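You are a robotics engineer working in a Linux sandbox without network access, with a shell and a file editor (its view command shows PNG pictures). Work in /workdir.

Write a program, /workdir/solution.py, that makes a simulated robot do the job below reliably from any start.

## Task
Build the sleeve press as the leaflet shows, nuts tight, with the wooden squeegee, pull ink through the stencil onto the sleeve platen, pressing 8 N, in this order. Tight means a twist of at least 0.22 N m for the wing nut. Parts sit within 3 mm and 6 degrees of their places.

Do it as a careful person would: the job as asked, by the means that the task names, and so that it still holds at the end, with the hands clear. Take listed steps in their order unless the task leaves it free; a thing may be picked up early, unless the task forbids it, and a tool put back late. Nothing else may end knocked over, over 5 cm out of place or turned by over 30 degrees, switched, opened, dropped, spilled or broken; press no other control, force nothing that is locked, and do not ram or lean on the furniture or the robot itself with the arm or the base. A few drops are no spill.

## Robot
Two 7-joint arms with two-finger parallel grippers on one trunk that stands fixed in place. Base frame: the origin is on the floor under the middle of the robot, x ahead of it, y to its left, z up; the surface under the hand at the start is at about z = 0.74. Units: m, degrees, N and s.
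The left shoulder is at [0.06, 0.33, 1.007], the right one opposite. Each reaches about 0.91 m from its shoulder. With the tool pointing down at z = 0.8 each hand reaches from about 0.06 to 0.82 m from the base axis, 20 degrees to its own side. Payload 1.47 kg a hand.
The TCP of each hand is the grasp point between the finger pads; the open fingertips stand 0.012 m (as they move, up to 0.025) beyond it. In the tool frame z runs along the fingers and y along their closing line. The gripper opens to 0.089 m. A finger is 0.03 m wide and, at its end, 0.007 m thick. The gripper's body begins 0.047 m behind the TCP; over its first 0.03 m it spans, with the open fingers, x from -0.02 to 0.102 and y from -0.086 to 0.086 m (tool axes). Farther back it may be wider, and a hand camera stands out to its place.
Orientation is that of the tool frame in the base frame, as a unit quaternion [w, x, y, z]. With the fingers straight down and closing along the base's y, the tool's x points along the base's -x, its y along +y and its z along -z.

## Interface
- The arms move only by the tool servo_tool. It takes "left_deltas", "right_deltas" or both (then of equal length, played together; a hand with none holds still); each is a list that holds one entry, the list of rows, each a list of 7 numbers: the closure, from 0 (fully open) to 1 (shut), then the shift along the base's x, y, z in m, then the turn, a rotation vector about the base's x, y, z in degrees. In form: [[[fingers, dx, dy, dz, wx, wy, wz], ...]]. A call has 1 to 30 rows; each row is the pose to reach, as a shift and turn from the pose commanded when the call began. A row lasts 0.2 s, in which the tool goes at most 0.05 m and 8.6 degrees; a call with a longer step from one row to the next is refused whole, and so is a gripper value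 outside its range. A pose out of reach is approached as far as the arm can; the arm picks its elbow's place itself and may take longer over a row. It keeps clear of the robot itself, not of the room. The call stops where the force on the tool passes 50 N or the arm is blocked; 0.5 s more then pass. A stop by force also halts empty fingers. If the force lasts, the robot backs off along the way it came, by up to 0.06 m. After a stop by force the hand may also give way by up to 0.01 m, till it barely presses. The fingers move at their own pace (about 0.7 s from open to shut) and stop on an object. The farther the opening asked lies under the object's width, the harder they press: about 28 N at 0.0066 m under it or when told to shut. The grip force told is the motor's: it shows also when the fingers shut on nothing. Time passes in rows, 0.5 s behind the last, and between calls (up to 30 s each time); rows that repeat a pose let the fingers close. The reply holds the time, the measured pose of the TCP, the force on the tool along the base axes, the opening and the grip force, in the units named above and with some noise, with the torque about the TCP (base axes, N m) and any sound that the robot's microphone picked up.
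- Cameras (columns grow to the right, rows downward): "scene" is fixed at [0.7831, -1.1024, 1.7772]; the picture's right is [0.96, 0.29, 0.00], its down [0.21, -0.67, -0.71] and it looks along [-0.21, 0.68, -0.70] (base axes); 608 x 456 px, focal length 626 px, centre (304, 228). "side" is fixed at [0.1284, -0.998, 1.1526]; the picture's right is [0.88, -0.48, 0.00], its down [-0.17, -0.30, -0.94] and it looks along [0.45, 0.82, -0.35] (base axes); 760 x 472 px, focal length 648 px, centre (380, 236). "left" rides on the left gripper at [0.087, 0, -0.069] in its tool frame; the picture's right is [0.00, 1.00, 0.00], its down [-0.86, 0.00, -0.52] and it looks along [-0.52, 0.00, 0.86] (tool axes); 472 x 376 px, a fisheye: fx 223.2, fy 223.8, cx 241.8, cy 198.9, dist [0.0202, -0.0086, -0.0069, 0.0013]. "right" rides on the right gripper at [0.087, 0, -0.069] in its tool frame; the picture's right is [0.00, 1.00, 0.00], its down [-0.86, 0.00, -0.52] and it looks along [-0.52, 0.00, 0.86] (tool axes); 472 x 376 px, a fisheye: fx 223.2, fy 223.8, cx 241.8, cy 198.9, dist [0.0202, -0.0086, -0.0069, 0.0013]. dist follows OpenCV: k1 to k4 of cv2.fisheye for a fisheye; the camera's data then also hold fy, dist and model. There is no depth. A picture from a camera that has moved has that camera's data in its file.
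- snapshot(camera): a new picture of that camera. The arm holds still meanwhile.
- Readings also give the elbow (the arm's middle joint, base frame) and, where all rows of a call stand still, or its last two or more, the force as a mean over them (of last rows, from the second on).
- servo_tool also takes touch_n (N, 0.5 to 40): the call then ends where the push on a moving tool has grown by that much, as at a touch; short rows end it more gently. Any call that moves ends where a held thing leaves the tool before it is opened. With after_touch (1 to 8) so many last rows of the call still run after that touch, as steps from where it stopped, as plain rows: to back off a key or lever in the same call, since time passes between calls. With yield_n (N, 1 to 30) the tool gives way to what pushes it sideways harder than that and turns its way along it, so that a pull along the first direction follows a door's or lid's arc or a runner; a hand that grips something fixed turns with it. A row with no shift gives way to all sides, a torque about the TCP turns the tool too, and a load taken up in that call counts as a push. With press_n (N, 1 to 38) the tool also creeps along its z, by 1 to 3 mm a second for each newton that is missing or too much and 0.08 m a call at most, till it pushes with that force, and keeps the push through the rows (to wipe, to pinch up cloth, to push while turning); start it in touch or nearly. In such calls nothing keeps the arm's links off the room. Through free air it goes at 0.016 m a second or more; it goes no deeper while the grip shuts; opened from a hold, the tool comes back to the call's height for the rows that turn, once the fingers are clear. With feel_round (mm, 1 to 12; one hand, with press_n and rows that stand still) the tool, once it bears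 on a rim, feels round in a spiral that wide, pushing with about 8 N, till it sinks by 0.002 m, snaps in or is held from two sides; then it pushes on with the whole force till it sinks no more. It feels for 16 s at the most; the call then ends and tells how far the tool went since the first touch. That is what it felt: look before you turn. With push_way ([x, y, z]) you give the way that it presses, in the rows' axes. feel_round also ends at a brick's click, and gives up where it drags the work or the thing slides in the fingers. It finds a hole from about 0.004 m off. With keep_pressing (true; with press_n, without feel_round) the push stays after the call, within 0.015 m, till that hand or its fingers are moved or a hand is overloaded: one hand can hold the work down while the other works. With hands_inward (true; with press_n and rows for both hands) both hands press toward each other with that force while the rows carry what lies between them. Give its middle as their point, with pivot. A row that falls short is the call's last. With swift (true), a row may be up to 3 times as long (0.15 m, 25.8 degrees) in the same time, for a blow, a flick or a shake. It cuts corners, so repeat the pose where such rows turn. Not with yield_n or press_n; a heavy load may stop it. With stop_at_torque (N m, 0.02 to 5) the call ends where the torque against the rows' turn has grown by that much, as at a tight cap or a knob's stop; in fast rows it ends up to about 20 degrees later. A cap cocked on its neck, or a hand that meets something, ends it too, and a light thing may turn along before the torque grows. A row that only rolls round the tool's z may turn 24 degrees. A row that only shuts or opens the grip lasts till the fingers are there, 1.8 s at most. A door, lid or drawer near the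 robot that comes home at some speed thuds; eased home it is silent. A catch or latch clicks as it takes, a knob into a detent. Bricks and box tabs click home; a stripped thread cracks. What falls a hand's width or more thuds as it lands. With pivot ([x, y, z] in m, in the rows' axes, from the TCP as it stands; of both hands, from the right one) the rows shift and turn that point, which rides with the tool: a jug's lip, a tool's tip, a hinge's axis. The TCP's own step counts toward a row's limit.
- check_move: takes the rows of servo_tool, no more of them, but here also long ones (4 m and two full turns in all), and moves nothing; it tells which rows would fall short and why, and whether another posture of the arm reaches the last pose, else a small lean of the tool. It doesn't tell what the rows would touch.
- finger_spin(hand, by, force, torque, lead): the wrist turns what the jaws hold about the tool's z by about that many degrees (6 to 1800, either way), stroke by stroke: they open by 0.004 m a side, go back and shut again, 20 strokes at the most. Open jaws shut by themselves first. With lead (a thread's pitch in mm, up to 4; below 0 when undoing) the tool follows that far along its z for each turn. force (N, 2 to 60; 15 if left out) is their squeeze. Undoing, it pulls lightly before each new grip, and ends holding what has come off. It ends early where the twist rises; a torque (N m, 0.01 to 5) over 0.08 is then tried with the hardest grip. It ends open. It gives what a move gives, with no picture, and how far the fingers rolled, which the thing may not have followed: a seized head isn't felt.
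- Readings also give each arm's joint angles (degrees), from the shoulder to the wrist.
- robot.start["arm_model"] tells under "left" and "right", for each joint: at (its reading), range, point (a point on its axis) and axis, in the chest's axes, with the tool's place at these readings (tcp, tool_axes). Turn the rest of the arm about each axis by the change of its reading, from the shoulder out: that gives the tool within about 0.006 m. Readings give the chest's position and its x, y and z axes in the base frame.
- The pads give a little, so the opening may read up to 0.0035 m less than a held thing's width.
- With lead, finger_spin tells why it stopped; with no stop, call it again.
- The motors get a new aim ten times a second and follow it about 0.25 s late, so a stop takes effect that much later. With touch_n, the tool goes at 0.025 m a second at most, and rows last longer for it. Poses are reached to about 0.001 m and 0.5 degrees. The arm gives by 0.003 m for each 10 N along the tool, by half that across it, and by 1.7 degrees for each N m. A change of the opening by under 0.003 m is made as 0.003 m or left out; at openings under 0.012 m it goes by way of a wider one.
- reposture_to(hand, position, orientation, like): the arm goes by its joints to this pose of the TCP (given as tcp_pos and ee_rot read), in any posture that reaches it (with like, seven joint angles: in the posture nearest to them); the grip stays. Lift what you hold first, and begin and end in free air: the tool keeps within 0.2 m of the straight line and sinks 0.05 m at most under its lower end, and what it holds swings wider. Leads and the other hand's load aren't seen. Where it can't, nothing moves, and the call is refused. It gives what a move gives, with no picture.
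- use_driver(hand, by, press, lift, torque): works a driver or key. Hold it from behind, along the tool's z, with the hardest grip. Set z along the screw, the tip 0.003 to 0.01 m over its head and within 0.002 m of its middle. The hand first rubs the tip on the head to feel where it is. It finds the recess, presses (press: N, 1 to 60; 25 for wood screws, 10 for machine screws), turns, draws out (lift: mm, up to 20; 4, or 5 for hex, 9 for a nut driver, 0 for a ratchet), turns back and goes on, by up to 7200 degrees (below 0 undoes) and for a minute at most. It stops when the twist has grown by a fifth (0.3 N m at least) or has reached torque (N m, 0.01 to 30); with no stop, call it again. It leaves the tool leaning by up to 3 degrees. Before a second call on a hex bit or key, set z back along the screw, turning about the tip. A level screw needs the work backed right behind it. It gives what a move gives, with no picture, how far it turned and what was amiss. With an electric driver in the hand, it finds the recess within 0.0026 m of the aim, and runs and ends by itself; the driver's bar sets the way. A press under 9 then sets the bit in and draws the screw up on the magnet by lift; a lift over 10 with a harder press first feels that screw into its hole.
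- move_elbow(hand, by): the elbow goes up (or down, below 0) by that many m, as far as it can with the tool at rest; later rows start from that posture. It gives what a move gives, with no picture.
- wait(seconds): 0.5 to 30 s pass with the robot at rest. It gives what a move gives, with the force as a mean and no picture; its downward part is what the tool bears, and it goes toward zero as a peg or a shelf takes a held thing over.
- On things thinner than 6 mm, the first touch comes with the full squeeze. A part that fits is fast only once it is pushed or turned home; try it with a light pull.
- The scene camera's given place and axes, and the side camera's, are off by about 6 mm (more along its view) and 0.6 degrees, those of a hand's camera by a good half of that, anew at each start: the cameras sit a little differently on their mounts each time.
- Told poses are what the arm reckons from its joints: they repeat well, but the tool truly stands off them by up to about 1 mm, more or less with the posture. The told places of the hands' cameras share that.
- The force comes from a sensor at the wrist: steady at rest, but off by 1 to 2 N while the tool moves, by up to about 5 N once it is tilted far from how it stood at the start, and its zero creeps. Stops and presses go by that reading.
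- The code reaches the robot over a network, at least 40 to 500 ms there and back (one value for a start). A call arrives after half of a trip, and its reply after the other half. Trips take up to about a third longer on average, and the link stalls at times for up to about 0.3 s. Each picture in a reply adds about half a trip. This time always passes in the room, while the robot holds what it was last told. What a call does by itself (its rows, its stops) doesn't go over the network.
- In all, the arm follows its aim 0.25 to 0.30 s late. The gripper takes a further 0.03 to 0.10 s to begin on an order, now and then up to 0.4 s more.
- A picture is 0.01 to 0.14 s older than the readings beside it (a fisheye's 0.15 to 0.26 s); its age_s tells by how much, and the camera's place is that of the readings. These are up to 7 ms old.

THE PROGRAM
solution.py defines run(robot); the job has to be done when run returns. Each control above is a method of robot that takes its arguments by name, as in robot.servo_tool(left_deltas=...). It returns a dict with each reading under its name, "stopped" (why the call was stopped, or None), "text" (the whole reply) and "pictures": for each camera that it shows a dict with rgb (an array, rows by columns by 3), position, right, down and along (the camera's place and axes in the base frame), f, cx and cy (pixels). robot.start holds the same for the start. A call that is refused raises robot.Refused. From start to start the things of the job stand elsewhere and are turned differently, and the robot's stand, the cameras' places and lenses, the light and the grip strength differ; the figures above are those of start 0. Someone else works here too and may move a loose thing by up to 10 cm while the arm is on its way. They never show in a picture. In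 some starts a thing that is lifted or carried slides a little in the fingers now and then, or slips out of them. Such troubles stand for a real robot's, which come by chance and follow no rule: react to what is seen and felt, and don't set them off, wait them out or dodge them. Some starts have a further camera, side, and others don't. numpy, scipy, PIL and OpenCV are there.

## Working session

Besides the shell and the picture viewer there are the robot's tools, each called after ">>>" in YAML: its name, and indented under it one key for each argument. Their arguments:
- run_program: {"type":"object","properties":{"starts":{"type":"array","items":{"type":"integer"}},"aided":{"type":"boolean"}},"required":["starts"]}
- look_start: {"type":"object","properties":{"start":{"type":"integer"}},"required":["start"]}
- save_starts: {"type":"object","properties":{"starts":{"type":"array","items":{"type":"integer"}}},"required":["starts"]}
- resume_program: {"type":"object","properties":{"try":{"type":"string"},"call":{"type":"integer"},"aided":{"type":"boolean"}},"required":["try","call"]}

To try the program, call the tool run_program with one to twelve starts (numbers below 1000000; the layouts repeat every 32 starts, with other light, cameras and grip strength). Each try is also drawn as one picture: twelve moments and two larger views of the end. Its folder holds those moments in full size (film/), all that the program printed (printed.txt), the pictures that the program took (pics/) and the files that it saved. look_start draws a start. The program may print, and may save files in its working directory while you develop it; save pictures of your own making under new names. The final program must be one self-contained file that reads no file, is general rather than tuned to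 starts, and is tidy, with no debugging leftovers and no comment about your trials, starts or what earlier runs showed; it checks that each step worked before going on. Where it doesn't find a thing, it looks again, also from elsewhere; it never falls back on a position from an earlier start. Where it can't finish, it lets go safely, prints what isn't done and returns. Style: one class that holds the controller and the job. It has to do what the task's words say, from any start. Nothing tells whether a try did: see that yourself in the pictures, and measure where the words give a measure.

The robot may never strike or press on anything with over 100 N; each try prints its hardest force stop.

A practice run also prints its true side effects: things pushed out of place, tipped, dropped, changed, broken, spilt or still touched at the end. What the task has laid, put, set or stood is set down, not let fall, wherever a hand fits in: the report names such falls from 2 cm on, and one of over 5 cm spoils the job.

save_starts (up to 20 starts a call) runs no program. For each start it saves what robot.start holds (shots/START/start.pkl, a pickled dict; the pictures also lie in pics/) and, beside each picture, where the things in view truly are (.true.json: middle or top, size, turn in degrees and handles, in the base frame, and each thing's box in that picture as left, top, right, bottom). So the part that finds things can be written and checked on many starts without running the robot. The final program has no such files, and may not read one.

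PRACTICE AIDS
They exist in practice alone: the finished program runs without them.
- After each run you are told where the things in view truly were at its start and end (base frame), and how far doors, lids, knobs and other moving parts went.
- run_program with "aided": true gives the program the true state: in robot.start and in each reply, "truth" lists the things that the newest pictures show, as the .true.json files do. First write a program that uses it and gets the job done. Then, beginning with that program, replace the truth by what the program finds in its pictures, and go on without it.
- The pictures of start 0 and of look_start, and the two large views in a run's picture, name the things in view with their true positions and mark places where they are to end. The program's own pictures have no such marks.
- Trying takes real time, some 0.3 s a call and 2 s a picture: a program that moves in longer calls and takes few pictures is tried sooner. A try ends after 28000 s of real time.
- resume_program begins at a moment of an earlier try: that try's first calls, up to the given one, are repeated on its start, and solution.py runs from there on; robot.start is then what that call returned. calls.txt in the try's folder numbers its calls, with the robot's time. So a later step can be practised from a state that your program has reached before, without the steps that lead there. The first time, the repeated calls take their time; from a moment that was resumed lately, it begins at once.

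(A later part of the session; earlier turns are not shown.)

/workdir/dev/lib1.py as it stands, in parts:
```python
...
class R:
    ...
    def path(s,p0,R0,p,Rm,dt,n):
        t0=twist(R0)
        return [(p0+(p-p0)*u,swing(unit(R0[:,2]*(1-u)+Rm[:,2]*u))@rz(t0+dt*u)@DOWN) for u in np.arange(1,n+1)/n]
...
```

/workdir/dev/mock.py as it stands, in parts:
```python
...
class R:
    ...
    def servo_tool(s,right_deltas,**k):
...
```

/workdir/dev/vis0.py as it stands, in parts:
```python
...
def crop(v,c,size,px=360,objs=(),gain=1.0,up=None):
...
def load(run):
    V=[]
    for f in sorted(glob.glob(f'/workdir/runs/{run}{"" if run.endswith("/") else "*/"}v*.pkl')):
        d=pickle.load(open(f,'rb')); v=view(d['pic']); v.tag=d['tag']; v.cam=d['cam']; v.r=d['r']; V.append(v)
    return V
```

```bash
cd /workdir; awk '$2>1540 && $2<1700' runs/037_start489/calls.txt | awk '{printf "%s:%s:%s ", $1,$2,substr($4,1,5)}'; echo; ls runs/037_start489/pics | sed -n '9,16p'; cat runs/037_start489/pics/$(ls runs/037_start489/pics | grep json | sed -n 20p)
```

```text
917:1540.7:servo 918:1541.6:servo 919:1547.1:servo 920:1548.4:servo 921:1549.9:servo 922:1551.8:servo 923:1553.0:servo 924:1553.2:snaps 925:1555.5:servo 926:1555.7:snaps 927:1559.0:servo 928:1559.2:snaps 929:1560.7:servo 930:1560.9:snaps 931:1562.6:servo 932:1562.8:snaps 933:1565.7:check 934:1567.8:servo 935:1567.9:snaps 936:1569.5:servo 937:1569.6:snaps 938:1570.6:servo 939:1573.4:servo 940:1575.3:servo 941:1576.8:servo 942:1578.5:servo 943:1583.4:servo 944:1583.5:snaps 945:1585.1:servo 946:1585.2:snaps 947:1586.4:servo 948:1587.7:servo 949:1587.8:snaps 950:1589.8:servo 951:1591.2:servo 952:1596.5:servo 953:1600.2:servo 954:1606.9:servo 955:1608.5:servo 956:1609.8:servo 957:1610.0:snaps 958:1611.7:servo 959:1616.2:servo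 960:1617.4:servo 961:1618.2:servo 962:1619.3:servo 963:1620.6:servo 964:1622.3:servo 965:1625.0:servo 966:1625.1:snaps 967:1626.9:servo 968:1627.0:snaps 969:1628.6:servo 970:1628.7:snaps 971:1637.0:servo 972:1637.1:snaps 973:1639.1:servo 974:1639.2:snaps 975:1641.2:servo 976:1641.3:snaps 977:1646.1:servo 978:1646.2:snaps 979:1650.2:servo 980:1653.5:servo 981:1653.6:snaps 982:1655.6:servo 983:1655.7:snaps 984:1657.7:servo 985:1657.8:snaps 986:1662.6:servo 987:1662.7:snaps 988:1679.6:servo 989:1679.7:snaps 990:1681.5:servo 991:1681.6:snaps 992:1683.4:servo 993:1683.5:snaps 994:1690.0:servo 995:1693.7:servo 996:1693.8:snaps 997:1695.6:servo 998:1695.7:snaps 999:1697.5:servo 1000:1697.6:snaps 
004_left.json
004_left.png
009_right.json
009_right.png
013_right.json
013_right.png
015_right.json
015_right.png
{"position": [0.4352, 0.0468, 0.9699], "right": [-0.1322, 0.9912, 0.0061], "down": [0.8482, 0.11, 0.5181], "along": [0.5128, 0.0736, -0.8554], "f": 223.2, "cx": 241.8, "cy": 198.9, "fy": 223.8, "dist": [0.0202, -0.0086, -0.0069, 0.0013], "model": "fisheye", "age_s": 0.171}
```

```bash
cd /workdir; cat dev/p4_plan.py
```

```text
# ---------------------------------------------------------------- planning

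SAFE_LEVEL, LOW_LEVEL, FULL_STRETCH, NUDGE = 72, 25, 644, 26
ROUND = range(0, 180, 15)

# How to hold an upright part: (turns of the closing line about the part's z, width, middle of the grip, how far the
# fingertips go below that middle).
UPRIGHT_HOLDS = {
    'spacer': [(ROUND, 20, (0, 0, 9), 6)],
    'rail': [([0], 38, (x, 0, 7), 5) for x in range(-80, 81, 20)],
    'washer': [(ROUND, 24, (0, 0, 2.2), 5.7)],
    'nut': [([0], 3, (0, 0, 16), 4.5)],
    'fork': [([0], 16, (0, 0, 11), 8), ([90], 58, (0, 0, 11), 8)],
    'riser': [([0], 36, (x, 0, 9), 7) for x in range(-30, 31, 15)],
    'platen': [([0], 56, (x, 0, 7), 5) for x in range(-45, 46, 15)],
    'pad': [(ROUND, 30, (0, 0, 19), 11)],
    'screen': [([0], 18, (0, y, 10), 7) for y in (-66, 66)],
    'squeegee': [([0], 22, (0, 0, 50), 18)],
}
# How to hold a lying part: (the part's axis along which the fingers close, or None for across a round part, width,
# the middle of the grip on the part's z, how far the fingertips go below that middle, how far above it they may end).
LYING_HOLDS = {
    'spacer': [(None, 20, 9, 8, -1.2), (2, 18, 9, 8, 5)],
    'nut': [(0, 38, 13.5, 14, -0.6), (2, 10, 5, 0, 4.5)],
    'fork': [(0, 58, 11, 6, 3), (1, 16, 11, 8, 0), (2, 23, 11.5, 6, 3)],
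    'pad': [(None, 30, 17, 11, -1.2), (2, 43, 21.5, 10, -4)],
    'squeegee': [(0, 60, 55, 9, 3), (1, 22, 50, 15, 0)],
}


def tilt_of(pose):
    return angle_between(pose[:3, 2], UP)


def coincide(shape, pose, other):
    """Whether a part that is seen at one pose may well be at the other."""
    offsets = apply(pose, shape.points) - apply(other, shape.points)
    return norm(offsets.mean(0)[:2]) < 3.5 and abs(offsets[:, 2]).max() < 6


def sunk(heights, pose, points):
    """How far the points, at a pose in the press frame, would have to rise to clear a height map."""
    points = apply(pose, points)
    return np.max(height_under(heights, points) - points[:, 2])


def hand_sunk(ground, tool, width):
    """How far a hand that grips a width would have to rise: for its fingers, for its body, and to have ample room."""
    fingers, rest = gripper_points(width, opening_for(width))
    tool = ground.back @ tool
    return sunk(ground.narrow, tool, fingers), sunk(ground.wide, tool, rest) + 3, sunk(ground.wide, tool, fingers)


def skyline(ground, least):
    """How high a load is carried over each place: well clear of all that stands near, but no higher."""
    heights = np.clip(cv2.dilate(ground.tops, np.ones((71, 71))) + 20, least, SAFE_LEVEL)
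    paint(heights, (BASE.solids[0][:, :2] - MAP_CORNER) / MAP_CELL, SAFE_LEVEL)
    return heights


def opening_for(width):
    return max(width + 9, 14)


def holds(name, pose, base):
    """The ways to hold a part. Each has a frame in the middle of the grip, with y along the closing line."""
    if tilt_of(pose) < 35:
        for turns, width, middle, depth in UPRIGHT_HOLDS[name]:
            for turn in turns:
                yield SimpleNamespace(frame=pose @ frame(middle, turn * UP), width=width, depth=depth, slack=-1.2,
                                      contacts=[apply(pose, middle)], cost=(middle[0] / 27) ** 2)
        return
    for axis, width, middle, depth, slack in LYING_HOLDS.get(name, []):
        line = unit(np.cross(UP, pose[:3, 2])) if axis is None else pose[:3, axis]
        point = apply(pose, UP * middle)
        by_wing_tips = name == 'nut' and axis == 0
        y = unit(line * [1, 1, not by_wing_tips])
        x = unit(np.cross(y, UP))
        if abs(line[2]) < 0.55:
            yield SimpleNamespace(frame=frame(point, np.transpose([x, y, np.cross(x, y)])), width=width, depth=depth,
                                  slack=slack, contacts=point + np.outer([1, -1], line) * width / 2,
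                                  cost=4 * abs(y[2]) + 14 * (by_wing_tips and at_edge(name, inv(base) @ pose)))


def jutting(name, pose, tool, width):
    """How far the fingers would have to rise to clear what juts out of a part beyond the width that they grip."""
    x, y, z = apply(inv(tool) @ pose, SHAPES[name].edge).T
    return np.max(fingertip(width) - z[(abs(x) < 17) & (abs(y) > width / 2 + 2)], initial=-np.inf)


def lead_in(shape, pose, tool):
    """The tool pose just over a part from which the fingers slide down its sides, which may lean."""
    height = apply(pose, shape.points)[:, 2].max() - tool[2, 3] + fingertip(20) + 3
    return shifted(tool, (UP - tool[:3, 1] * tool[2, 1]) * height)


def grasps(name, pose, ground):
    """Tool poses that hold a part well and touch nothing else."""
    upright = tilt_of(pose) < 35
    leans = (0, 7, 14, 21, 28, -7, -14, -21) if upright else (0, -7, -14, -20, -26, 10, 20)
    shifts = (0, -8, 8) if upright else range(-12, 13, 2)
    for hold, azimuth, lean, shift in product(holds(name, pose, ground.base), (0, 180), leans, shifts):
        turn = tool_turn(azimuth, lean)
        past = (hold.depth - 15.5 * abs(turn[2, 0]) + shift * turn[2, 0]) / -turn[2, 2]
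        past = max(past, 4.5 if name == 'washer' else 3)
        tool = hold.frame @ frame(turn @ [shift, 0, past - fingertip(hold.width)], turn)
        fingers, body, ample = hand_sunk(ground, tool, hold.width)
        rise = max(0, fingers + 0.6, body, 0 if upright else jutting(name, pose, tool, hold.width) + 0.8)
        tool = shifted(tool, UP * rise)
        x, _, z = apply(inv(tool), hold.contacts).T
        aside, below = 15.5 - abs(x).max(), fingertip(hold.width) - z.max()
        if aside > 2.5 and below > -hold.slack:
            cost = hold.cost + 0.8 * max(0, 4 - min(aside, below)) + 1.5 * (ample > max(rise, fingers + 0.5))
            yield SimpleNamespace(tool=tool, width=hold.width, lean=lean, in_part=inv(pose) @ tool,
                                  grounded=fingers - rise > -1.2,
                                  cost=cost + (0.08 * abs(lean) + 0.1 * abs(shift) + 0.3 * rise) * upright)


def pushes(points, way, ground):
    """Tool poses from which the shut fingers push a part along a way, each with a cost."""
    centre, fingers = points.mean(0), gripper_points(0, 0)[0]
    along, across = (points - centre) @ way, (points - centre) @ np.cross(UP, way)
    for turn in (0, 180):
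        start = frame(centre + way * (along[abs(across) < 16].min() - 19), tool_turn(bearing(way) + turn))
        rise = max(sunk(ground.narrow, ground.back @ shifted(start, way * k), fingers) for k in (0, NUDGE / 2, NUDGE))
        caught = points[abs(across) < 6, 2].max() - start[2, 3] - rise + fingertip(0)
        if caught > 3.5:
            yield shifted(start, UP * (rise + 1)), 1 / caught


def drags(points, way):
    """Tool poses from which the shut fingers drag a part along a way by its top, each with a cost."""
    top = points[points[:, 2] > points[:, 2].max() - 1.5].mean(0) + UP * fingertip(0)
    for (turn, ahead), flip in product(((0, 0), (0, 10), (90, 0), (90, 4)), (0, 180)):
        yield frame(top + way * ahead, tool_turn(bearing(way) + turn + flip)), 0.3 + ahead / 40


def nudges(name, pose, ground):
    """Strokes of the shut fingers that get a part out of a tight place, or tip it over if it can't be held."""
    points, to_tip = apply(pose, SHAPES[name].edge), tilt_of(pose) > 35 and name not in LYING_HOLDS
    for azimuth in range(0, 360, 15):
        way = rot(UP * azimuth) @ ground.base[:3, 0]
        after = apply(ground.back, points + (NUDGE - 4) * way)
        if after[:, 0].min() < TABLE_EDGE or sunk(ground.exact, np.eye(4), after) > 1.5:
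            continue
        freed = -abs(way @ pose[:3, 0]) if to_tip else any(grasps(name, shifted(pose, (NUDGE - 4) * way), ground))
        crowd = np.mean(height_under(ground.wide, after) > after[:, 2].min() + 3)
        for on_top, starts in ((True, drags(points, way)), (False, [] if to_tip else pushes(points, way, ground))):
            for start, cost in starts:
                if max(max(hand_sunk(ground, shifted(start, way * k), 0)[:2]) for k in (0, NUDGE / 2, NUDGE)) < -0.9:
                    yield SimpleNamespace(start=start, way=way * NUDGE, on_top=on_top, cost=cost + crowd - freed)


def sweeps(shoulder, platen, ground):
    """Strokes of the shut fingers that cover the platen's face, toward the end with more room beyond it."""
    def crowd(pose):
        beyond = apply(ground.back @ pose, box((85, 100, 115), (-25, 0, 25), [0]))
        return np.maximum(height_under(ground.wide, beyond), BOARD_LEVEL).mean() + 50 * (beyond[:, 0].min() < -165)

    pose = min((platen, platen @ frame(turn=180 * UP)), key=crowd)
    for y in (-13, 13):
        starts = [pose @ frame((-75, y, 14.5 + fingertip(0)), tool_turn(turn)) for turn in (90, 270)]
        start, way = min(starts, key=lambda tool: strain(shoulder, tool, ground.base)), 145 * pose[:3, 0]
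        if max(hand_sunk(ground, shifted(start, way * k / 5), 0)[1] for k in range(6)) < 0:
            yield start, way


def wrist_distance(shoulder, tool):
    x, y, z = (shoulder - tool[:3, 3]) @ tool[:3, :3]
    return np.hypot(np.hypot(x, y) - WRIST_OFFSET, z + WRIST_HEIGHT)


def unstretched(shoulder, tool):
    """The tool pose, drawn in if it would stretch the arm so far that the elbow may lock."""
    excess = max(0, wrist_distance(shoulder, tool) - FULL_STRETCH)
    return shifted(tool, unit((shoulder - tool[:3, 3]) * [1, 1, 0]) * excess)


def winding(shoulder, tool):
    """Roughly how far the wrist is rolled from the middle of its range."""
    return wrap(twist_of(tool[:3, :3]) - bearing(tool[:3, 3] - shoulder))


def parked(shoulder):
    """The tool pose at which an arm keeps out of the other's way."""
    side = np.sign(shoulder[1])
    return frame(shoulder + [270, side * 140, 75], tool_turn(side * 45))


def strain(shoulder, tool, base):
    """A cost for how near a tool pose, and the way down to it, come to the arm's limits and to the other arm."""
    above = shifted(tool, UP * max(0, base[2, 3] + SAFE_LEVEL + 28 - tool[2, 3]))
    low, high = wrist_distance(shoulder, tool), wrist_distance(shoulder, above)
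    other_arm = np.linspace(shoulder, parked(shoulder)[:3, 3], 4) * [1, -1, 1]
    room = norm((other_arm[:, None] - apply(tool, [0 * UP, -WRIST_HEIGHT * UP]))[..., :2], axis=2).min()
    if max(low, high) > FULL_STRETCH - 2 or low < 95 or room < 270:
        return np.inf
    return (max(0, high - 620) / 8 + max(0, 160 - low) / 15 + max(0, abs(winding(shoulder, tool)) - 100) / 30
            + max(0, 340 - room) / 35)


def within_reach(shoulder, place, farthest=680):
    """The nearest place at the same height that the hand reaches pointing straight down."""
    out = (place - shoulder) * [1, 1, 0]
    return place + unit(out) * (np.clip(norm(out), 235, farthest) - norm(out))


def route(shoulder, start, roll, end):
    """Poses from start to end that keep away from the shoulder and turn the way that the wrist's range allows."""
    places = start[:3, 3], end[:3, 3]
    first = roll + wrap(winding(shoulder, start) - roll)
    turn = winding(shoulder, end) - first
    whole = abs(turn + wrap(bearing(places[1] - shoulder) - bearing(places[0] - shoulder)))
    count = int(max(norm(places[1] - places[0]) / 42, (whole + angle_between(start[:3, 2], end[:3, 2])) / 7.8)) + 1
    nearest = min(260, *(norm((place - shoulder)[:2]) for place in places))
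    poses = []
    for share in np.arange(1, count + 1) / count:
        place = places[0] + share * (places[1] - places[0])
        out = (place - shoulder) * [1, 1, 0]
        axis = start[:3, 2] + share * (end[:3, 2] - start[:3, 2])
        poses.append(frame(place + unit(out) * max(0, nearest - norm(out)),
                           swing(-UP, axis) @ tool_turn(bearing(out) + first + share * turn)))
    return poses


def spaced(poses, shift, turn):
    """The poses after the first, with more filled in so that no step is longer than the given shift and turn."""
    filled = []
    for a, b in zip(poses, poses[1:]):
        move, spin = b[:3, 3] - a[:3, 3], rotvec(b[:3, :3] @ a[:3, :3].T)
        count = int(max(norm(move) / shift, norm(spin) / turn)) + 1
        filled += [frame(a[:3, 3] + move * k / count, rot(spin * k / count) @ a[:3, :3]) for k in range(1, count + 1)]
    return filled


def fittings(shoulder, name, options, goals, ground):
    """Plans that take a part straight to one of the goal poses."""
    for grasp in options:
        places = [(strain(shoulder, goal @ grasp.in_part, ground.base), k) for k, goal in enumerate(goals)]
        for cost, k in sorted(places)[:2]:
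            place = goals[k] @ grasp.in_part
            if cost < np.inf and max(hand_sunk(ground, place, grasp.width)[:2]) < (6.5 if name == 'washer' else 0):
                yield SimpleNamespace(grasp=grasp, goal=goals[k], place=place, cost=grasp.cost + cost)


def free_spots(name, ground):
    """Places on the base or the board with level, free ground round them."""
    radius = SHAPES[name].radius
    around = disc(radius + 17 if radius < 50 else 22)
    level = cv2.dilate(ground.exact, around) - cv2.erode(ground.exact, around) < 0.5
    spots = box(range(-140, 141, 20), range(-420, 421, 20), [0])
    spots[:, 2] = ground_level(spots)
    return apply(ground.base, spots[height_under(level, spots)
                                    & (abs(height_under(ground.exact, spots) - spots[:, 2]) < 0.5)])


def set_down_turns(name, grasp):
    """The leans with which a held part can be set down, each with a cost that favours leaving it upright."""
    for lean in (grasp.lean, 46, 52, 58, 64, 69):
        turn = tool_turn(0, lean)
        pose = frame(turn=turn) @ inv(grasp.in_part)
        tilt = min(tilt_of(pose), 180 - tilt_of(pose)) if name == 'spacer' else tilt_of(pose)
        lowest_finger = turn[2, 2] * fingertip(grasp.width) - 15.5 * abs(turn[2, 0])
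        drop = np.min(apply(pose, SHAPES[name].points)[:, 2]) - lowest_finger
        if tilt < (3 if name == 'squeegee' else 27):
            cost = 0.002 * tilt ** 2
        else:
            cost = 9 + 0.03 * tilt + 6 * (tilt > 145) + min(2, *(0.01 * (tilt - rest[0]) ** 2 for rest in RESTS[name]))
        if drop < 14 or lean == grasp.lean:
            yield lean, cost + 0.03 * abs(lean) + 0.15 * max(0, drop)


def set_downs(shoulder, name, grasp, lean, spots, ground):
    """Tool poses that put a held part down on one of the spots."""
    shape = SHAPES[name]
    held = apply(inv(grasp.in_part), shape.edge)
    middle = apply(inv(grasp.in_part), shape.centre)
    for spot in spots:
        inward = np.array([90, 65, 115, -90, -65, -115] if lean > 40 else [0, 45, -45, 90, -90])
        azimuths = bearing(spot - shoulder) - np.sign(shoulder[1]) * inward
        if shape.radius > 50:
            azimuths = bearing(ground.base[:3, 0]) + np.array([90, -90, 0])
        for azimuth in azimuths:
            turn = tool_turn(azimuth, lean)
            lowest = min(np.min(held @ turn[2]), np.min(gripper_points(grasp.width, grasp.width)[0] @ turn[2]))
            tool = frame(spot - [*(turn @ middle)[:2], lowest], turn)
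            if strain(shoulder, tool, ground.base) < 2.5:
                _, body, ample = hand_sunk(ground, tool, grasp.width)
                if max(body, ample, sunk(ground.wide, ground.back @ tool, held)) < 1.5:
                    yield tool
                    break


def stagings(shoulder, name, options, spots, ground):
    """Plans that set a part down on one of the spots, upright if they can; the best first."""
    ways = sorted(((grasp.cost + cost, k, lean) for k, grasp in enumerate(options)
                   for lean, cost in set_down_turns(name, grasp)))
    tried = {}
    for cost, k, lean in ways:
        kind = lean, options[k].lean, options[k].width
        tried[kind] = tried.get(kind, 0) + 1
        if tried[kind] <= 2:
            for place in islice(set_downs(shoulder, name, options[k], lean, spots, ground), 0, 7, 6):
                yield SimpleNamespace(grasp=options[k], goal=None, place=place, cost=cost)
```

```bash
cd /workdir; python3 - <<'E'
import json,glob,os,numpy as np
from PIL import Image
d='runs/037_start489/pics/'
fs=sorted(glob.glob(d+'*.png'),key=lambda f:int(os.path.basename(f).split('_')[0]))
print(len(fs))
# snapshots index -> call
calls=[l.split() for l in open('runs/037_start489/calls.txt')]
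sn=[(int(c[0]),c[1]) for c in calls if c[3]=='snapshot']
print(len(sn))
fs2=[f for f in fs if not os.path.basename(f).startswith('000')]
for (n,t),f in zip(sn,fs2):
    if 920<n<975:
        j=json.load(open(f[:-4]+'.json'))
        print(n,t,os.path.basename(f),j['position'],j['along'])
E
```

```text
913
909
924 1553.2 984_left.png [0.6026, -0.0413, 0.9361] [-0.5209, -0.0019, -0.8537]
926 1555.7 986_left.png [0.6026, 0.0275, 0.9363] [-0.5181, -0.0027, -0.8553]
928 1559.2 988_left.png [0.38, 0.3487, 0.9483] [-0.5111, -0.0701, -0.8566]
930 1560.9 990_left.png [0.4401, 0.3, 0.9497] [-0.508, -0.0777, -0.8578]
932 1562.8 992_left.png [0.369, 0.2294, 0.9488] [-0.5111, -0.0707, -0.8566]
935 1567.9 996_left.png [0.4503, 0.3142, 0.9391] [-0.3972, -0.3033, -0.8661]
937 1569.6 998_left.png [0.4045, 0.3677, 0.9391] [-0.3902, -0.3037, -0.8692]
944 1583.5 1005_left.png [0.5491, -0.0278, 0.9683] [-0.0001, 0.519, -0.8548]
946 1585.2 1007_left.png [0.6188, -0.0275, 0.9678] [0.0028, 0.5189, -0.8549]
949 1587.8 1010_left.png [0.5832, -0.0275, 0.969] [0.0028, 0.512, -0.859]
957 1610.0 1018_left.png [0.4459, -0.0284, 0.9641] [-0.0033, 0.5206, -0.8538]
966 1625.1 1027_left.png [0.3804, 0.3459, 0.9491] [-0.4819, 0.1709, -0.8594]
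968 1627.0 1029_left.png [0.4349, 0.2602, 0.9488] [-0.4878, 0.1752, -0.8552]
970 1628.7 1031_left.png [0.3634, 0.2251, 0.9489] [-0.4819, 0.173, -0.8589]
972 1637.1 1033_left.png [0.439, 0.5388, 1.0004] [-0.0043, -0.5239, -0.8518]
974 1639.2 1035_left.png [0.4389, 0.3881, 1.0001] [0.0065, -0.5158, -0.8566]
```

```bash
cd /workdir; python3 - <<'E'
from PIL import Image
d='runs/037_start489/pics/'
fs=['988_left','996_left','998_left','1005_left','1010_left','1018_left','1027_left','1029_left','1031_left']
W,H=472,376
im=Image.new('RGB',(W*3,H*3))
for i,f in enumerate(fs):
    im.paste(Image.open(d+f+'.png'),(W*(i%3),H*(i//3)))
im.save('view/a.png')
E
```

```text
(no output)
```

View /workdir/view/a.png

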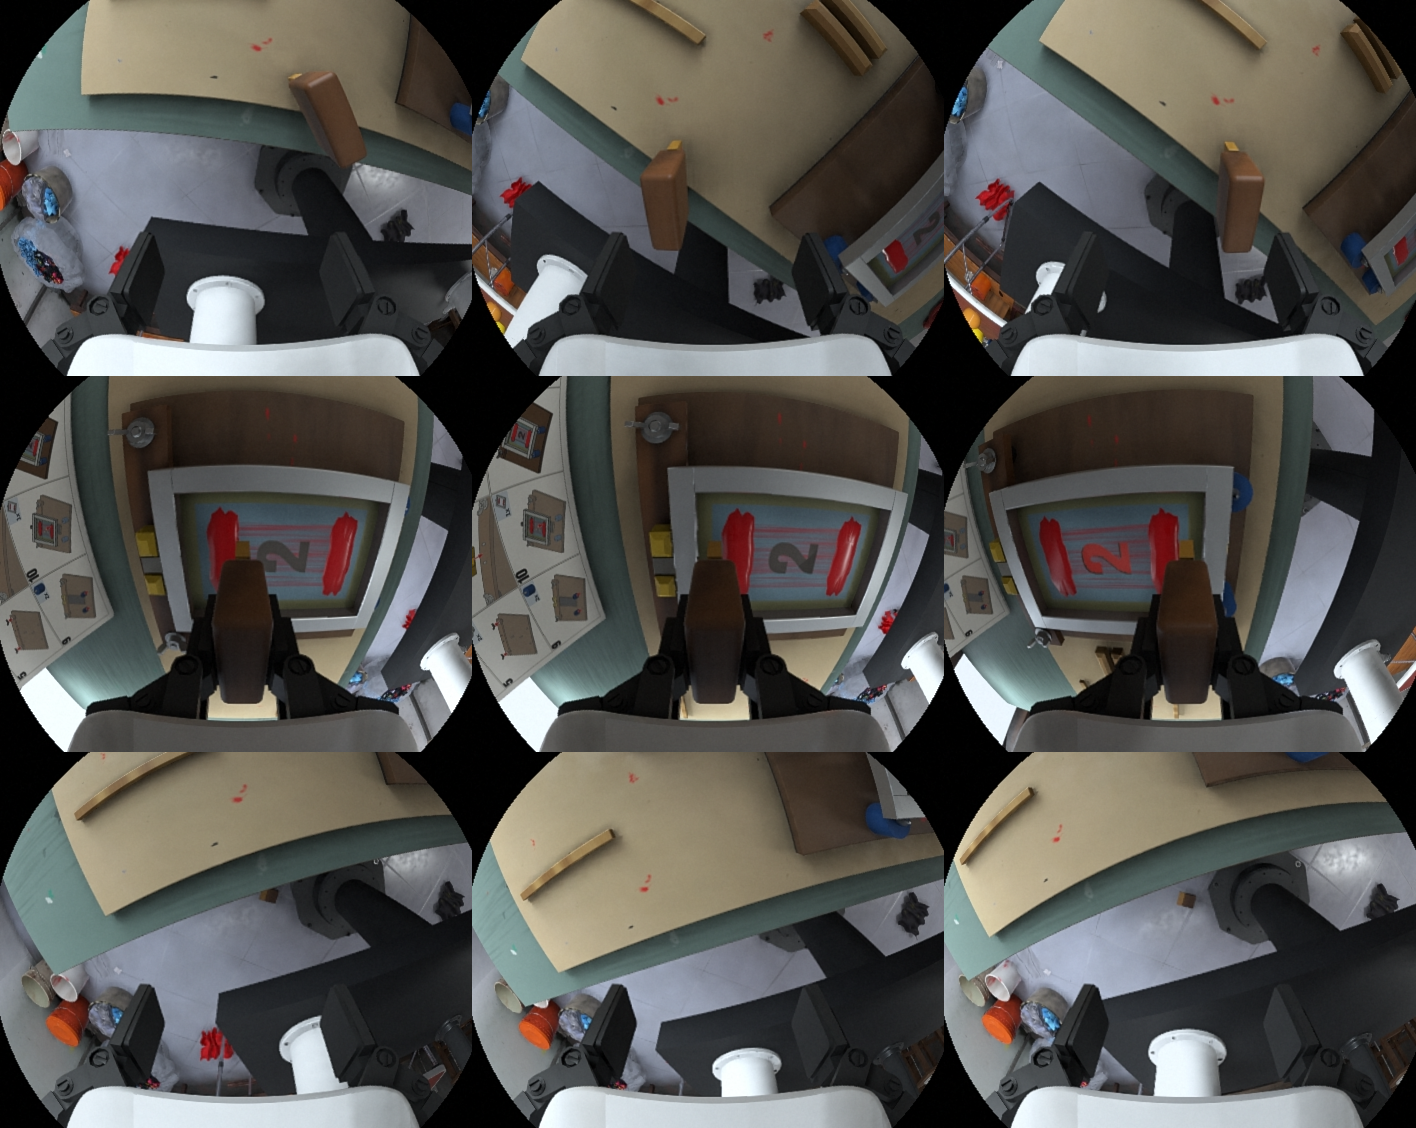

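```bash
cd /workdir
cat > solution.py <<'E'
import numpy as np
def show(tag, r):
    print(tag, r.get('stopped'), r['left_tcp_pos'], r['left_ee_rot'], r['left_contact_force'], r['left_moment'], r['left_width'], r['left_joint angles'], r['left_elbow'])
    for t in r.get('truth', []):
        if 'squeegee' in str(t): print('   ', t)
def run(robot):
    s = robot.start
    print(s['text'][:600])
    show('start', s)
    for cam in ('scene', 'left', 'side'):
        try:
            show(cam, robot.snapshot(camera=cam))
        except Exception as e:
            print(cam, e)
    c = 1 - 12 / 89
    for k in range(8):
        r = robot.servo_tool(left_deltas=[[[c, 0, 0, -0.008, 0, 0, 0]]], touch_n=5)
        show(k, r)
    robot.snapshot(camera='scene'); show('end', robot.snapshot(camera='left'))
E
```

```text
(no output)
```

>>> resume_program:
  try: "037_start489"
  call: 960
  aided: true

```text
start 489: the program crashed; ended at 1627 s after 13 calls; force stops 0; side effects: none; picture: runs/038_start489/film.png
truly, at the start (base frame, m): rail spacer middle [0.375, -0.327, 0.761], turned 94.0 degrees; rail washer middle [0.581, -0.305, 0.762], turned -90.0 degrees; rail spacer middle [0.406, -0.13, 0.761], turned -76.0 degrees; rail washer middle [0.581, -0.361, 0.762], turned -90.0 degrees; register rail middle [0.646, -0.245, 0.762], turned -90.0 degrees; platen riser middle [0.489, -0.247, 0.761], turned -110.0 degrees; sleeve platen middle [0.521, -0.148, 0.758], turned -90.0 degrees; sleeve screen middle [0.565, 0.415, 0.769], turned -90.0 degrees; wing nut middle [0.419, -0.342, 0.76], turned 111.0 degrees; screen pad middle [0.359, 0.041, 0.767], turned -166.0 degrees; wing nut middle [0.387, -0.266, 0.76], turned 29.0 degrees; screen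 pad middle [0.504, 0.242, 0.767], turned 147.0 degrees; register fork middle [0.4, 0.393, 0.76], turned -143.0 degrees; wooden squeegee middle [0.363, 0.289, 0.789], turned -140.0 degrees; press base middle [0.521, 0.06, 0.783], turned -90.0 degrees; press board middle [0.521, 0.06, 0.755], turned -90.0 degrees
truly, at the end (base frame, m): rail spacer middle [0.625, 0.163, 0.779], turned 142.0 degrees; rail washer middle [0.626, -0.046, 0.802], turned -89.0 degrees; rail spacer middle [0.625, -0.047, 0.779], turned -55.0 degrees; rail washer middle [0.625, 0.164, 0.801], turned -57.0 degrees; register rail middle [0.625, 0.059, 0.798], turned 90.0 degrees; platen riser middle [0.517, 0.058, 0.779], turned -90.0 degrees; sleeve platen middle [0.515, 0.058, 0.793], turned -90.0 degrees; sleeve screen middle [0.524, 0.059, 0.809], turned -90.0 degrees; wing nut middle [0.625, 0.164, 0.813], turned -167.0 degrees; screen pad middle [0.411, 0.004, 0.792], turned -167.0 degrees; wing nut middle [0.625, -0.046, 0.813], turned -9.0 degrees; screen pad middle [0.411, 0.114, 0.792], turned 60.0 degrees; register fork middle [0.625, 0.059, 0.812], turned 89.0 degrees; wooden squeegee middle [0.378, 0.301, 0.8], turned -140.0 degrees; press base middle [0.521, 0.059, 0.783], turned -90.0 degrees; press board middle [0.521, 0.06, 0.755], turned -90.0 degrees
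ot [0.3625, 0.2872, 0.8579] [-0.017, 0.941, 0.338, 0.009] [-0.1, -0.1, 0.7] [0.01, -0.02, 0.02] 0.0224 [-24.8, -27.1, 36.0, 158.1, 18.7, 46.0, 34.3] [-0.0139, 0.2622, 1.287]
    {'name': 'wooden squeegee', 'centre': [0.381, 0.301, 0.8], 'size': [0.06, 0.022, 0.075], 'yaw': -144.0, 'tilt': 35, 'foot_top_z': [0.752, 0.848]}
5 stopped in row 1 (left hand): the force on the tool changed by as much as was asked; the commanded pose now lies on the row's line, as far along as the tool got [0.3617, 0.2871, 0.8575] [-0.017, 0.941, 0.338, 0.009] [-0.4, 0.2, 1.3] [0.0, 0.05, 0.04] 0.022 [-24.7, -27.2, 35.9, 158.1, 18.6, 46.1, 34.4] [-0.0139, 0.2622, 1.287]
    {'name': 'wooden squeegee', 'centre': [0.379, 0.301, 0.8], 'size': [0.06, 0.022, 0.075], 'yaw': -142.0, 'tilt': 36, 'foot_top_z': [0.752, 0.848]}
6 stopped in row 1 (left hand): the force on the tool changed by as much as was asked; the commanded pose now lies on the row's line, as far along as the tool got [0.3614, 0.2871, 0.8574] [-0.018, 0.941, 0.338, 0.008] [-0.4, 0.1, 0.8] [0.04, 0.05, 0.03] 0.022 [-24.6, -27.2, 35.8, 158.2, 18.6, 46.1, 34.5] [-0.0139, 0.2622, 1.287]
    {'name': 'wooden squeegee', 'centre': [0.377, 0.301, 0.8], 'size': [0.06, 0.022, 0.075], 'yaw': -141.0, 'tilt': 37, 'foot_top_z': [0.752, 0.848]}
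7 stopped in row 1 (left hand): the force on the tool changed by as much as was asked; the commanded pose now lies on the row's line, as far along as the tool got [0.3626, 0.2873, 0.8579] [-0.017, 0.941, 0.338, 0.009] [-0.1, 0.2, 1.2] [0.01, -0.02, 0.03] 0.022 [-24.6, -27.0, 35.7, 158.1, 18.5, 45.9, 34.5] [-0.0139, 0.2622, 1.287]
    {'name': 'wooden squeegee', 'centre': [0.378, 0.301, 0.8], 'size': [0.06, 0.022, 0.075], 'yaw': -140.0, 'tilt': 38, 'foot_top_z': [0.752, 0.848]}
Traceback (most recent call last):
  File "solution.py", line 19, in run
    robot.snapshot(camera='scene'); show('end', robot.snapshot(camera='left'))
                                    ~~~~^^^^^^^^^^^^^^^^^^^^^^^^^^^^^^^^^^^^^^
  File "solution.py", line 3, in show
    print(tag, r.get('stopped'), r['left_tcp_pos'], r['left_ee_rot'], r['left_contact_force'], r['left_moment'], r['left_width'], r['left_joint angles'], r['left_elbow'])
                                 ~^^^^^^^^^^^^^^^^
KeyError: 'left_tcp_pos'
```

```bash
cd /workdir; cp solution.py dev/probe_038.txt; cp dev/final_037.txt solution.py; cut -c1-420 runs/038_start489/printed.txt | head -30; ls runs/038_start489/pics
```

```text
time: 1617.4
left_tcp_pos: [0.3634, 0.287, 0.8574]
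left_ee_rot: [-0.014, 0.941, 0.339, 0.012]
left_contact_force: [-0.5, -0.1, 2.1]
left_moment: [-0.01, -0.01, 0.01]
left_width: 0.0228
left_grip_force: 27.7
left_joint angles: [-25.1, -27.2, 36.3, 158.3, 19.4, 45.4, 34.0]
left_elbow: [-0.0139, 0.2609, 1.2871]
right_tcp_pos: [0.3308, -0.4693, 1.082]
right_ee_rot: [0.001, 0.924, -0.383, 0.001]
right_contact_force: [0.2, 0.8, -0.4]
right_moment: [-0.11, 0.05, 0.0]
right_width: 0.0887
right_grip_force: 0.1
right_joint angles: [-5.8, -35.5, -14.9, 128.4, -8.7, 86.0, 27.5]
right_elbow: [-0.069, -0.32
start stopped in row 1 (left hand): the force on the tool changed by as much as was asked; the commanded pose now lies on the row's line, as far along as the tool got [0.3634, 0.287, 0.8574] [-0.014, 0.941, 0.339, 0.012] [-0.5, -0.1, 2.1] [-0.01, -0.01, 0.01] 0.0228 [-25.1, -27.2, 36.3, 158.3, 19.4, 45.4, 34.0] [-0.0139, 0.2609, 1.2871]
    {'name': 'wooden squeegee', 'centre': [0.386, 0.299, 0.799], 'size': [0.06, 0.022, 0.075], 'yaw': -147.0, 'tilt': 32, 'foot_top_z': [0.751, 0.848]}
scene 'left_tcp_pos'
left 'left_tcp_pos'
side 'left_tcp_pos'
0 stopped in row 1 (left hand): the force on the tool changed by as much as was asked; the commanded pose now lies on the row's line, as far along as the tool got [0.3624, 0.2866, 0.8577] [-0.017, 0.941, 0.338, 0.008] [-0.7, -0.4, 1.6] [-0.04, 0.04, 0.02] 0.0228 [-25.1, -27.0, 36.3, 158.0, 18.9, 46.1, 34.2] [-0.013, 0.2609, 1.2869]
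    {'name': 'wooden squeegee', 'centre': [0.385, 0.299, 0.8], 'size': [0.06, 0.022, 0.075], 'yaw': -147.0, 'tilt': 32, 'foot_top_z': [0.751, 0.848]}
1 stopped in row 1 (left hand): the force on the tool changed by as much as was asked; the commanded pose now lies on the row's line, as far along as the tool got [0.3625, 0.2873, 0.8578] [-0.016, 0.941, 0.338, 0.01] [0.2, 0.0, 1.1] [0.01, -0.02, 0.02] 0.0228 [-25.0, -27.2, 36.2, 158.1, 18.9, 45.9, 34.2] [-0.014, 0.2611, 1.2869]
    {'name': 'wooden squeegee', 'centre': [0.384, 0.3, 0.8], 'size': [0.06, 0.022, 0.075], 'yaw': -147.0, 'tilt': 33, 'foot_top_z': [0.751, 0.848]}
2 stopped in row 1 (left hand): the force on the tool changed by as much as was asked; the commanded pose now lies on the row's line, as far along as the tool got [0.3621, 0.2874, 0.8579] [-0.017, 0.941, 0.338, 0.009] [-0.5, -0.2, 1.6] [0.03, 0.04, 0.02] 0.0224 [-25.0, -27.2, 36.1, 158.1, 18.8, 46.1, 34.3] [-0.014, 0.2611, 1.2869]
    {'name': 'wooden squeegee', 'centre': [0.383, 0.3, 0.8], 'size': [0.06, 0.022, 0.075], 'yaw': -146.0, 'tilt': 33, 'foot_top_z': [0.751, 0.848]}
3 stopped in row 1 (left hand): the force on the tool changed by as much as was asked; the commanded pose now lies on the row's line, as far along as the tool got [0.3622, 0.2872, 0.858] [-0.017, 0.941, 0.338, 0.009] [-0.7, -0.1, 0.8] [-0.02, 0.01, 0.03] 0.0224 [-24.9, -27.1, 36.0, 158.0, 18.7, 46.1, 34.3] [-0.0139, 0.2622, 1.287]
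    {'name': 'wooden squeegee', 'centre': [0.381, 0.3, 0.8], 'size': [0.06, 0.022, 0.075], 'yaw': -145.0, 'tilt': 34, 'foot_top_z': [0.751, 0.848]}
1023_scene.json
1023_scene.png
1024_left.json
1024_left.png
1025_side.json
1025_side.png
1034_scene.json
1034_scene.png
1035_left.json
1035_left.png
```

```bash
cd /workdir; python3 - <<'E'
from PIL import Image
d='runs/038_start489/pics/'
im=Image.new('RGB',(1400,480))
im.paste(Image.open(d+'1024_left.png').resize((602,480)),(0,0))
im.paste(Image.open(d+'1023_scene.png').crop((300,100,460,240)).resize((549,480),Image.LANCZOS),(602,0))
im.save('view/a.png')
E
sed -n 1,400p dev/p1_geo.py
```

```text
"""Builds the sleeve press from its loose parts and pulls one print with the squeegee.

Lengths are in mm, angles in degrees, forces in N. A pose is a 4 x 4 matrix. A part's own frame has its origin in
the middle of its underside, z up and x along its length. The press frame has its origin in the middle of the base's
top and x toward the studs.
"""
import re
from contextlib import suppress
from functools import lru_cache
from itertools import islice, product
from types import SimpleNamespace

import cv2
import numpy as np
from scipy.spatial import ConvexHull
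from scipy.spatial.transform import Rotation

UP = np.array([0., 0., 1.])
DOWN = np.diag([-1., 1., -1.])
inv = np.linalg.inv
norm = np.linalg.norm


# ---------------------------------------------------------------- geometry

def rot(vector):
    return Rotation.from_rotvec(vector, degrees=True).as_matrix()


def rotvec(matrix):
    return Rotation.from_matrix(matrix).as_rotvec(degrees=True)


def unit(v):
    return v / np.maximum(norm(v, axis=-1, keepdims=True), 1e-12)


def wrap(angle, period=360):
    return (angle + period / 2) % period - period / 2


def angle_between(a, b):
    return np.degrees(np.arccos(np.clip(np.sum(unit(a) * unit(b), axis=-1), -1, 1)))


def bearing(v):
    return np.degrees(np.arctan2(v[..., 1], v[..., 0]))


def frame(place=(0, 0, 0), turn=(0, 0, 0)):
    """A pose from a position and a rotation (vector or matrix)."""
    pose = np.eye(4)
    pose[:3, :3] = turn if np.ndim(turn) == 2 else rot(turn)
    pose[:3, 3] = place
    return pose


def apply(pose, points):
    return np.asarray(points) @ pose[:3, :3].T + pose[:3, 3]


def shifted(pose, by):
    return frame(pose[:3, 3] + by, pose[:3, :3])


def turned_about(pose, point, turn):
    return frame(point, turn) @ frame(-np.asarray(point)) @ pose


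def swing(start, end):
    """The shortest rotation that takes one direction to another."""
    axis = np.cross(start, end)
    return rot((unit(axis) if norm(axis) > 1e-9 else np.array([1., 0, 0])) * angle_between(start, end))


def tool_turn(azimuth, lean=0.):
    """Tool orientation with the camera's side toward azimuth; a positive lean raises the camera."""
    return rot([0, 0, azimuth + 180]) @ rot([0, lean, 0]) @ DOWN


def twist_of(turn):
    """The azimuth that the camera's side has once the tool is swung to point straight down."""
    return bearing(swing(turn[:, 2], -UP) @ turn[:, 0])


def box(xs, ys, zs):
    return np.array([[x, y, z] for x in xs for y in ys for z in zs], float)


def lattice(ranges, pitch):
    """Points all over the surface of a box."""
    axes = [np.linspace(a, b, int(abs(b - a) // pitch) + 2) for a, b in ranges]
    grid = np.stack(np.meshgrid(*axes, indexing='ij'), axis=-1)
    surface = np.ones(grid.shape[:3], bool)
    surface[1:-1, 1:-1, 1:-1] = False
    return grid[surface]


def lathe(profile, x=0., y=0., sides=32):
    """A convex solid of revolution from (radius, height) pairs."""
    angles = np.arange(sides) * 2 * np.pi / sides
    return np.array([[x + r * np.cos(a), y + r * np.sin(a), z] for r, z in profile for a in angles])


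def slab(outline, thickness, side=1):
    """A convex plate in the x-z plane from (x, z) pairs, mirrored in x if side is -1."""
    return np.array([[side * x, y, z] for x, z in outline for y in (-thickness / 2, thickness / 2)], float)


def fingertip(opening):
    """How far the fingertips stand beyond the TCP."""
    return np.sqrt(51.1 ** 2 - (opening / 2 - 10) ** 2) - 25.6
```

View /workdir/view/a.png

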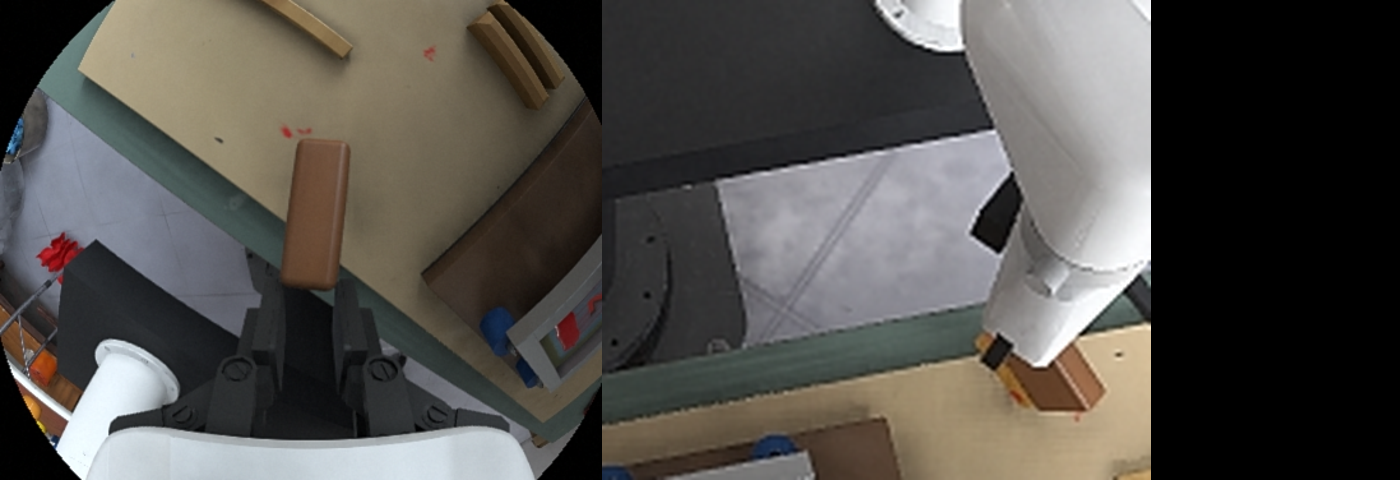

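```bash
cd /workdir
ls shots | tr '\n' ' '; ls shots/0 shots/0/pics; python3 - <<'E'
import json,glob,numpy as np
for s in range(32):
    fs=glob.glob(f'shots/{s}/**/*.true.json',recursive=True)
    th={}
    for f in fs:
        j=json.load(open(f))
        for t in (j if isinstance(j,list) else j.get('things',j)):
            th[t['name']]=t
    if s==0: print(th.get('wooden squeegee'), th.get('press base'))
    if 'wooden squeegee' in th and 'press base' in th:
        a=th['wooden squeegee']; b=th['press base']
        k='centre' if 'centre' in a else 'middle'
        print(s, np.round((np.array(a[k])-np.array(b[k]))[:2]*1000), a[k][2], a.get('yaw'))
E
```

```text
0 1 10 11 12 13 14 15 16 17 18 19 2 20 21 22 23 24 25 26 27 28 29 3 30 31 4 5 6 7 8 9 shots/0:
pics
start.pkl

shots/0/pics:
000_left.json
000_left.png
000_left.true.json
000_right.json
000_right.png
000_right.true.json
000_scene.json
000_scene.png
000_scene.true.json
000_side.json
000_side.png
000_side.true.json
{'name': 'wooden squeegee', 'centre': [0.477, 0.139, 0.789], 'size': [0.06, 0.022, 0.075], 'yaw': 23.0, 'tilt': 0, 'foot_top_z': [0.752, 0.827], 'box': [262, 127, 294, 185]} {'name': 'press base', 'centre': [0.521, -0.09, 0.783], 'size': [0.28, 0.26, 0.062], 'yaw': -90.0, 'tilt': 0, 'foot_top_z': [0.752, 0.814], 'box': [50, 88, 221, 248]}
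0 [-44. 229.] 0.789 23.0
1 [-164.  295.] 0.789 85.0
2 [-90. 193.] 0.789 46.0
3 [-22. 211.] 0.789 142.0
4 [-79. 216.] 0.789 -95.0
5 [-35. 185.] 0.789 148.0
6 [-80. 218.] 0.789 169.0
7 [-10. 198.] 0.789 87.0
8 [ 40. 210.] 0.789 -90.0
9 [-158.  229.] 0.789 -140.0
10 [ 40. 210.] 0.789 -90.0
11 [-161.  189.] 0.789 -53.0
12 [-150.  427.] 0.789 -16.0
13 [ 40. 210.] 0.789 -90.0
14 [ 40. 210.] 0.789 -90.0
15 [ 40. 210.] 0.789 -90.0
16 [-37. 222.] 0.789 -20.0
17 [ 19. 169.] 0.789 -2.0
18 [-64. 203.] 0.789 98.0
19 [ 40. 210.] 0.789 -90.0
20 [ 40. 210.] 0.789 -90.0
21 [ -9. 185.] 0.789 41.0
22 [ 40. 210.] 0.789 -90.0
23 [-131.  447.] 0.789 -20.0
24 [-14. 211.] 0.789 53.0
25 [ 40. 210.] 0.789 -90.0
26 [-49. 457.] 0.777 -1.0
27 [-37. 217.] 0.789 24.0
28 [-47. 231.] 0.789 -80.0
29 [-161.  192.] 0.789 -155.0
30 [-152.  180.] 0.789 0.0
31 [-145.  335.] 0.789 -8.0
```

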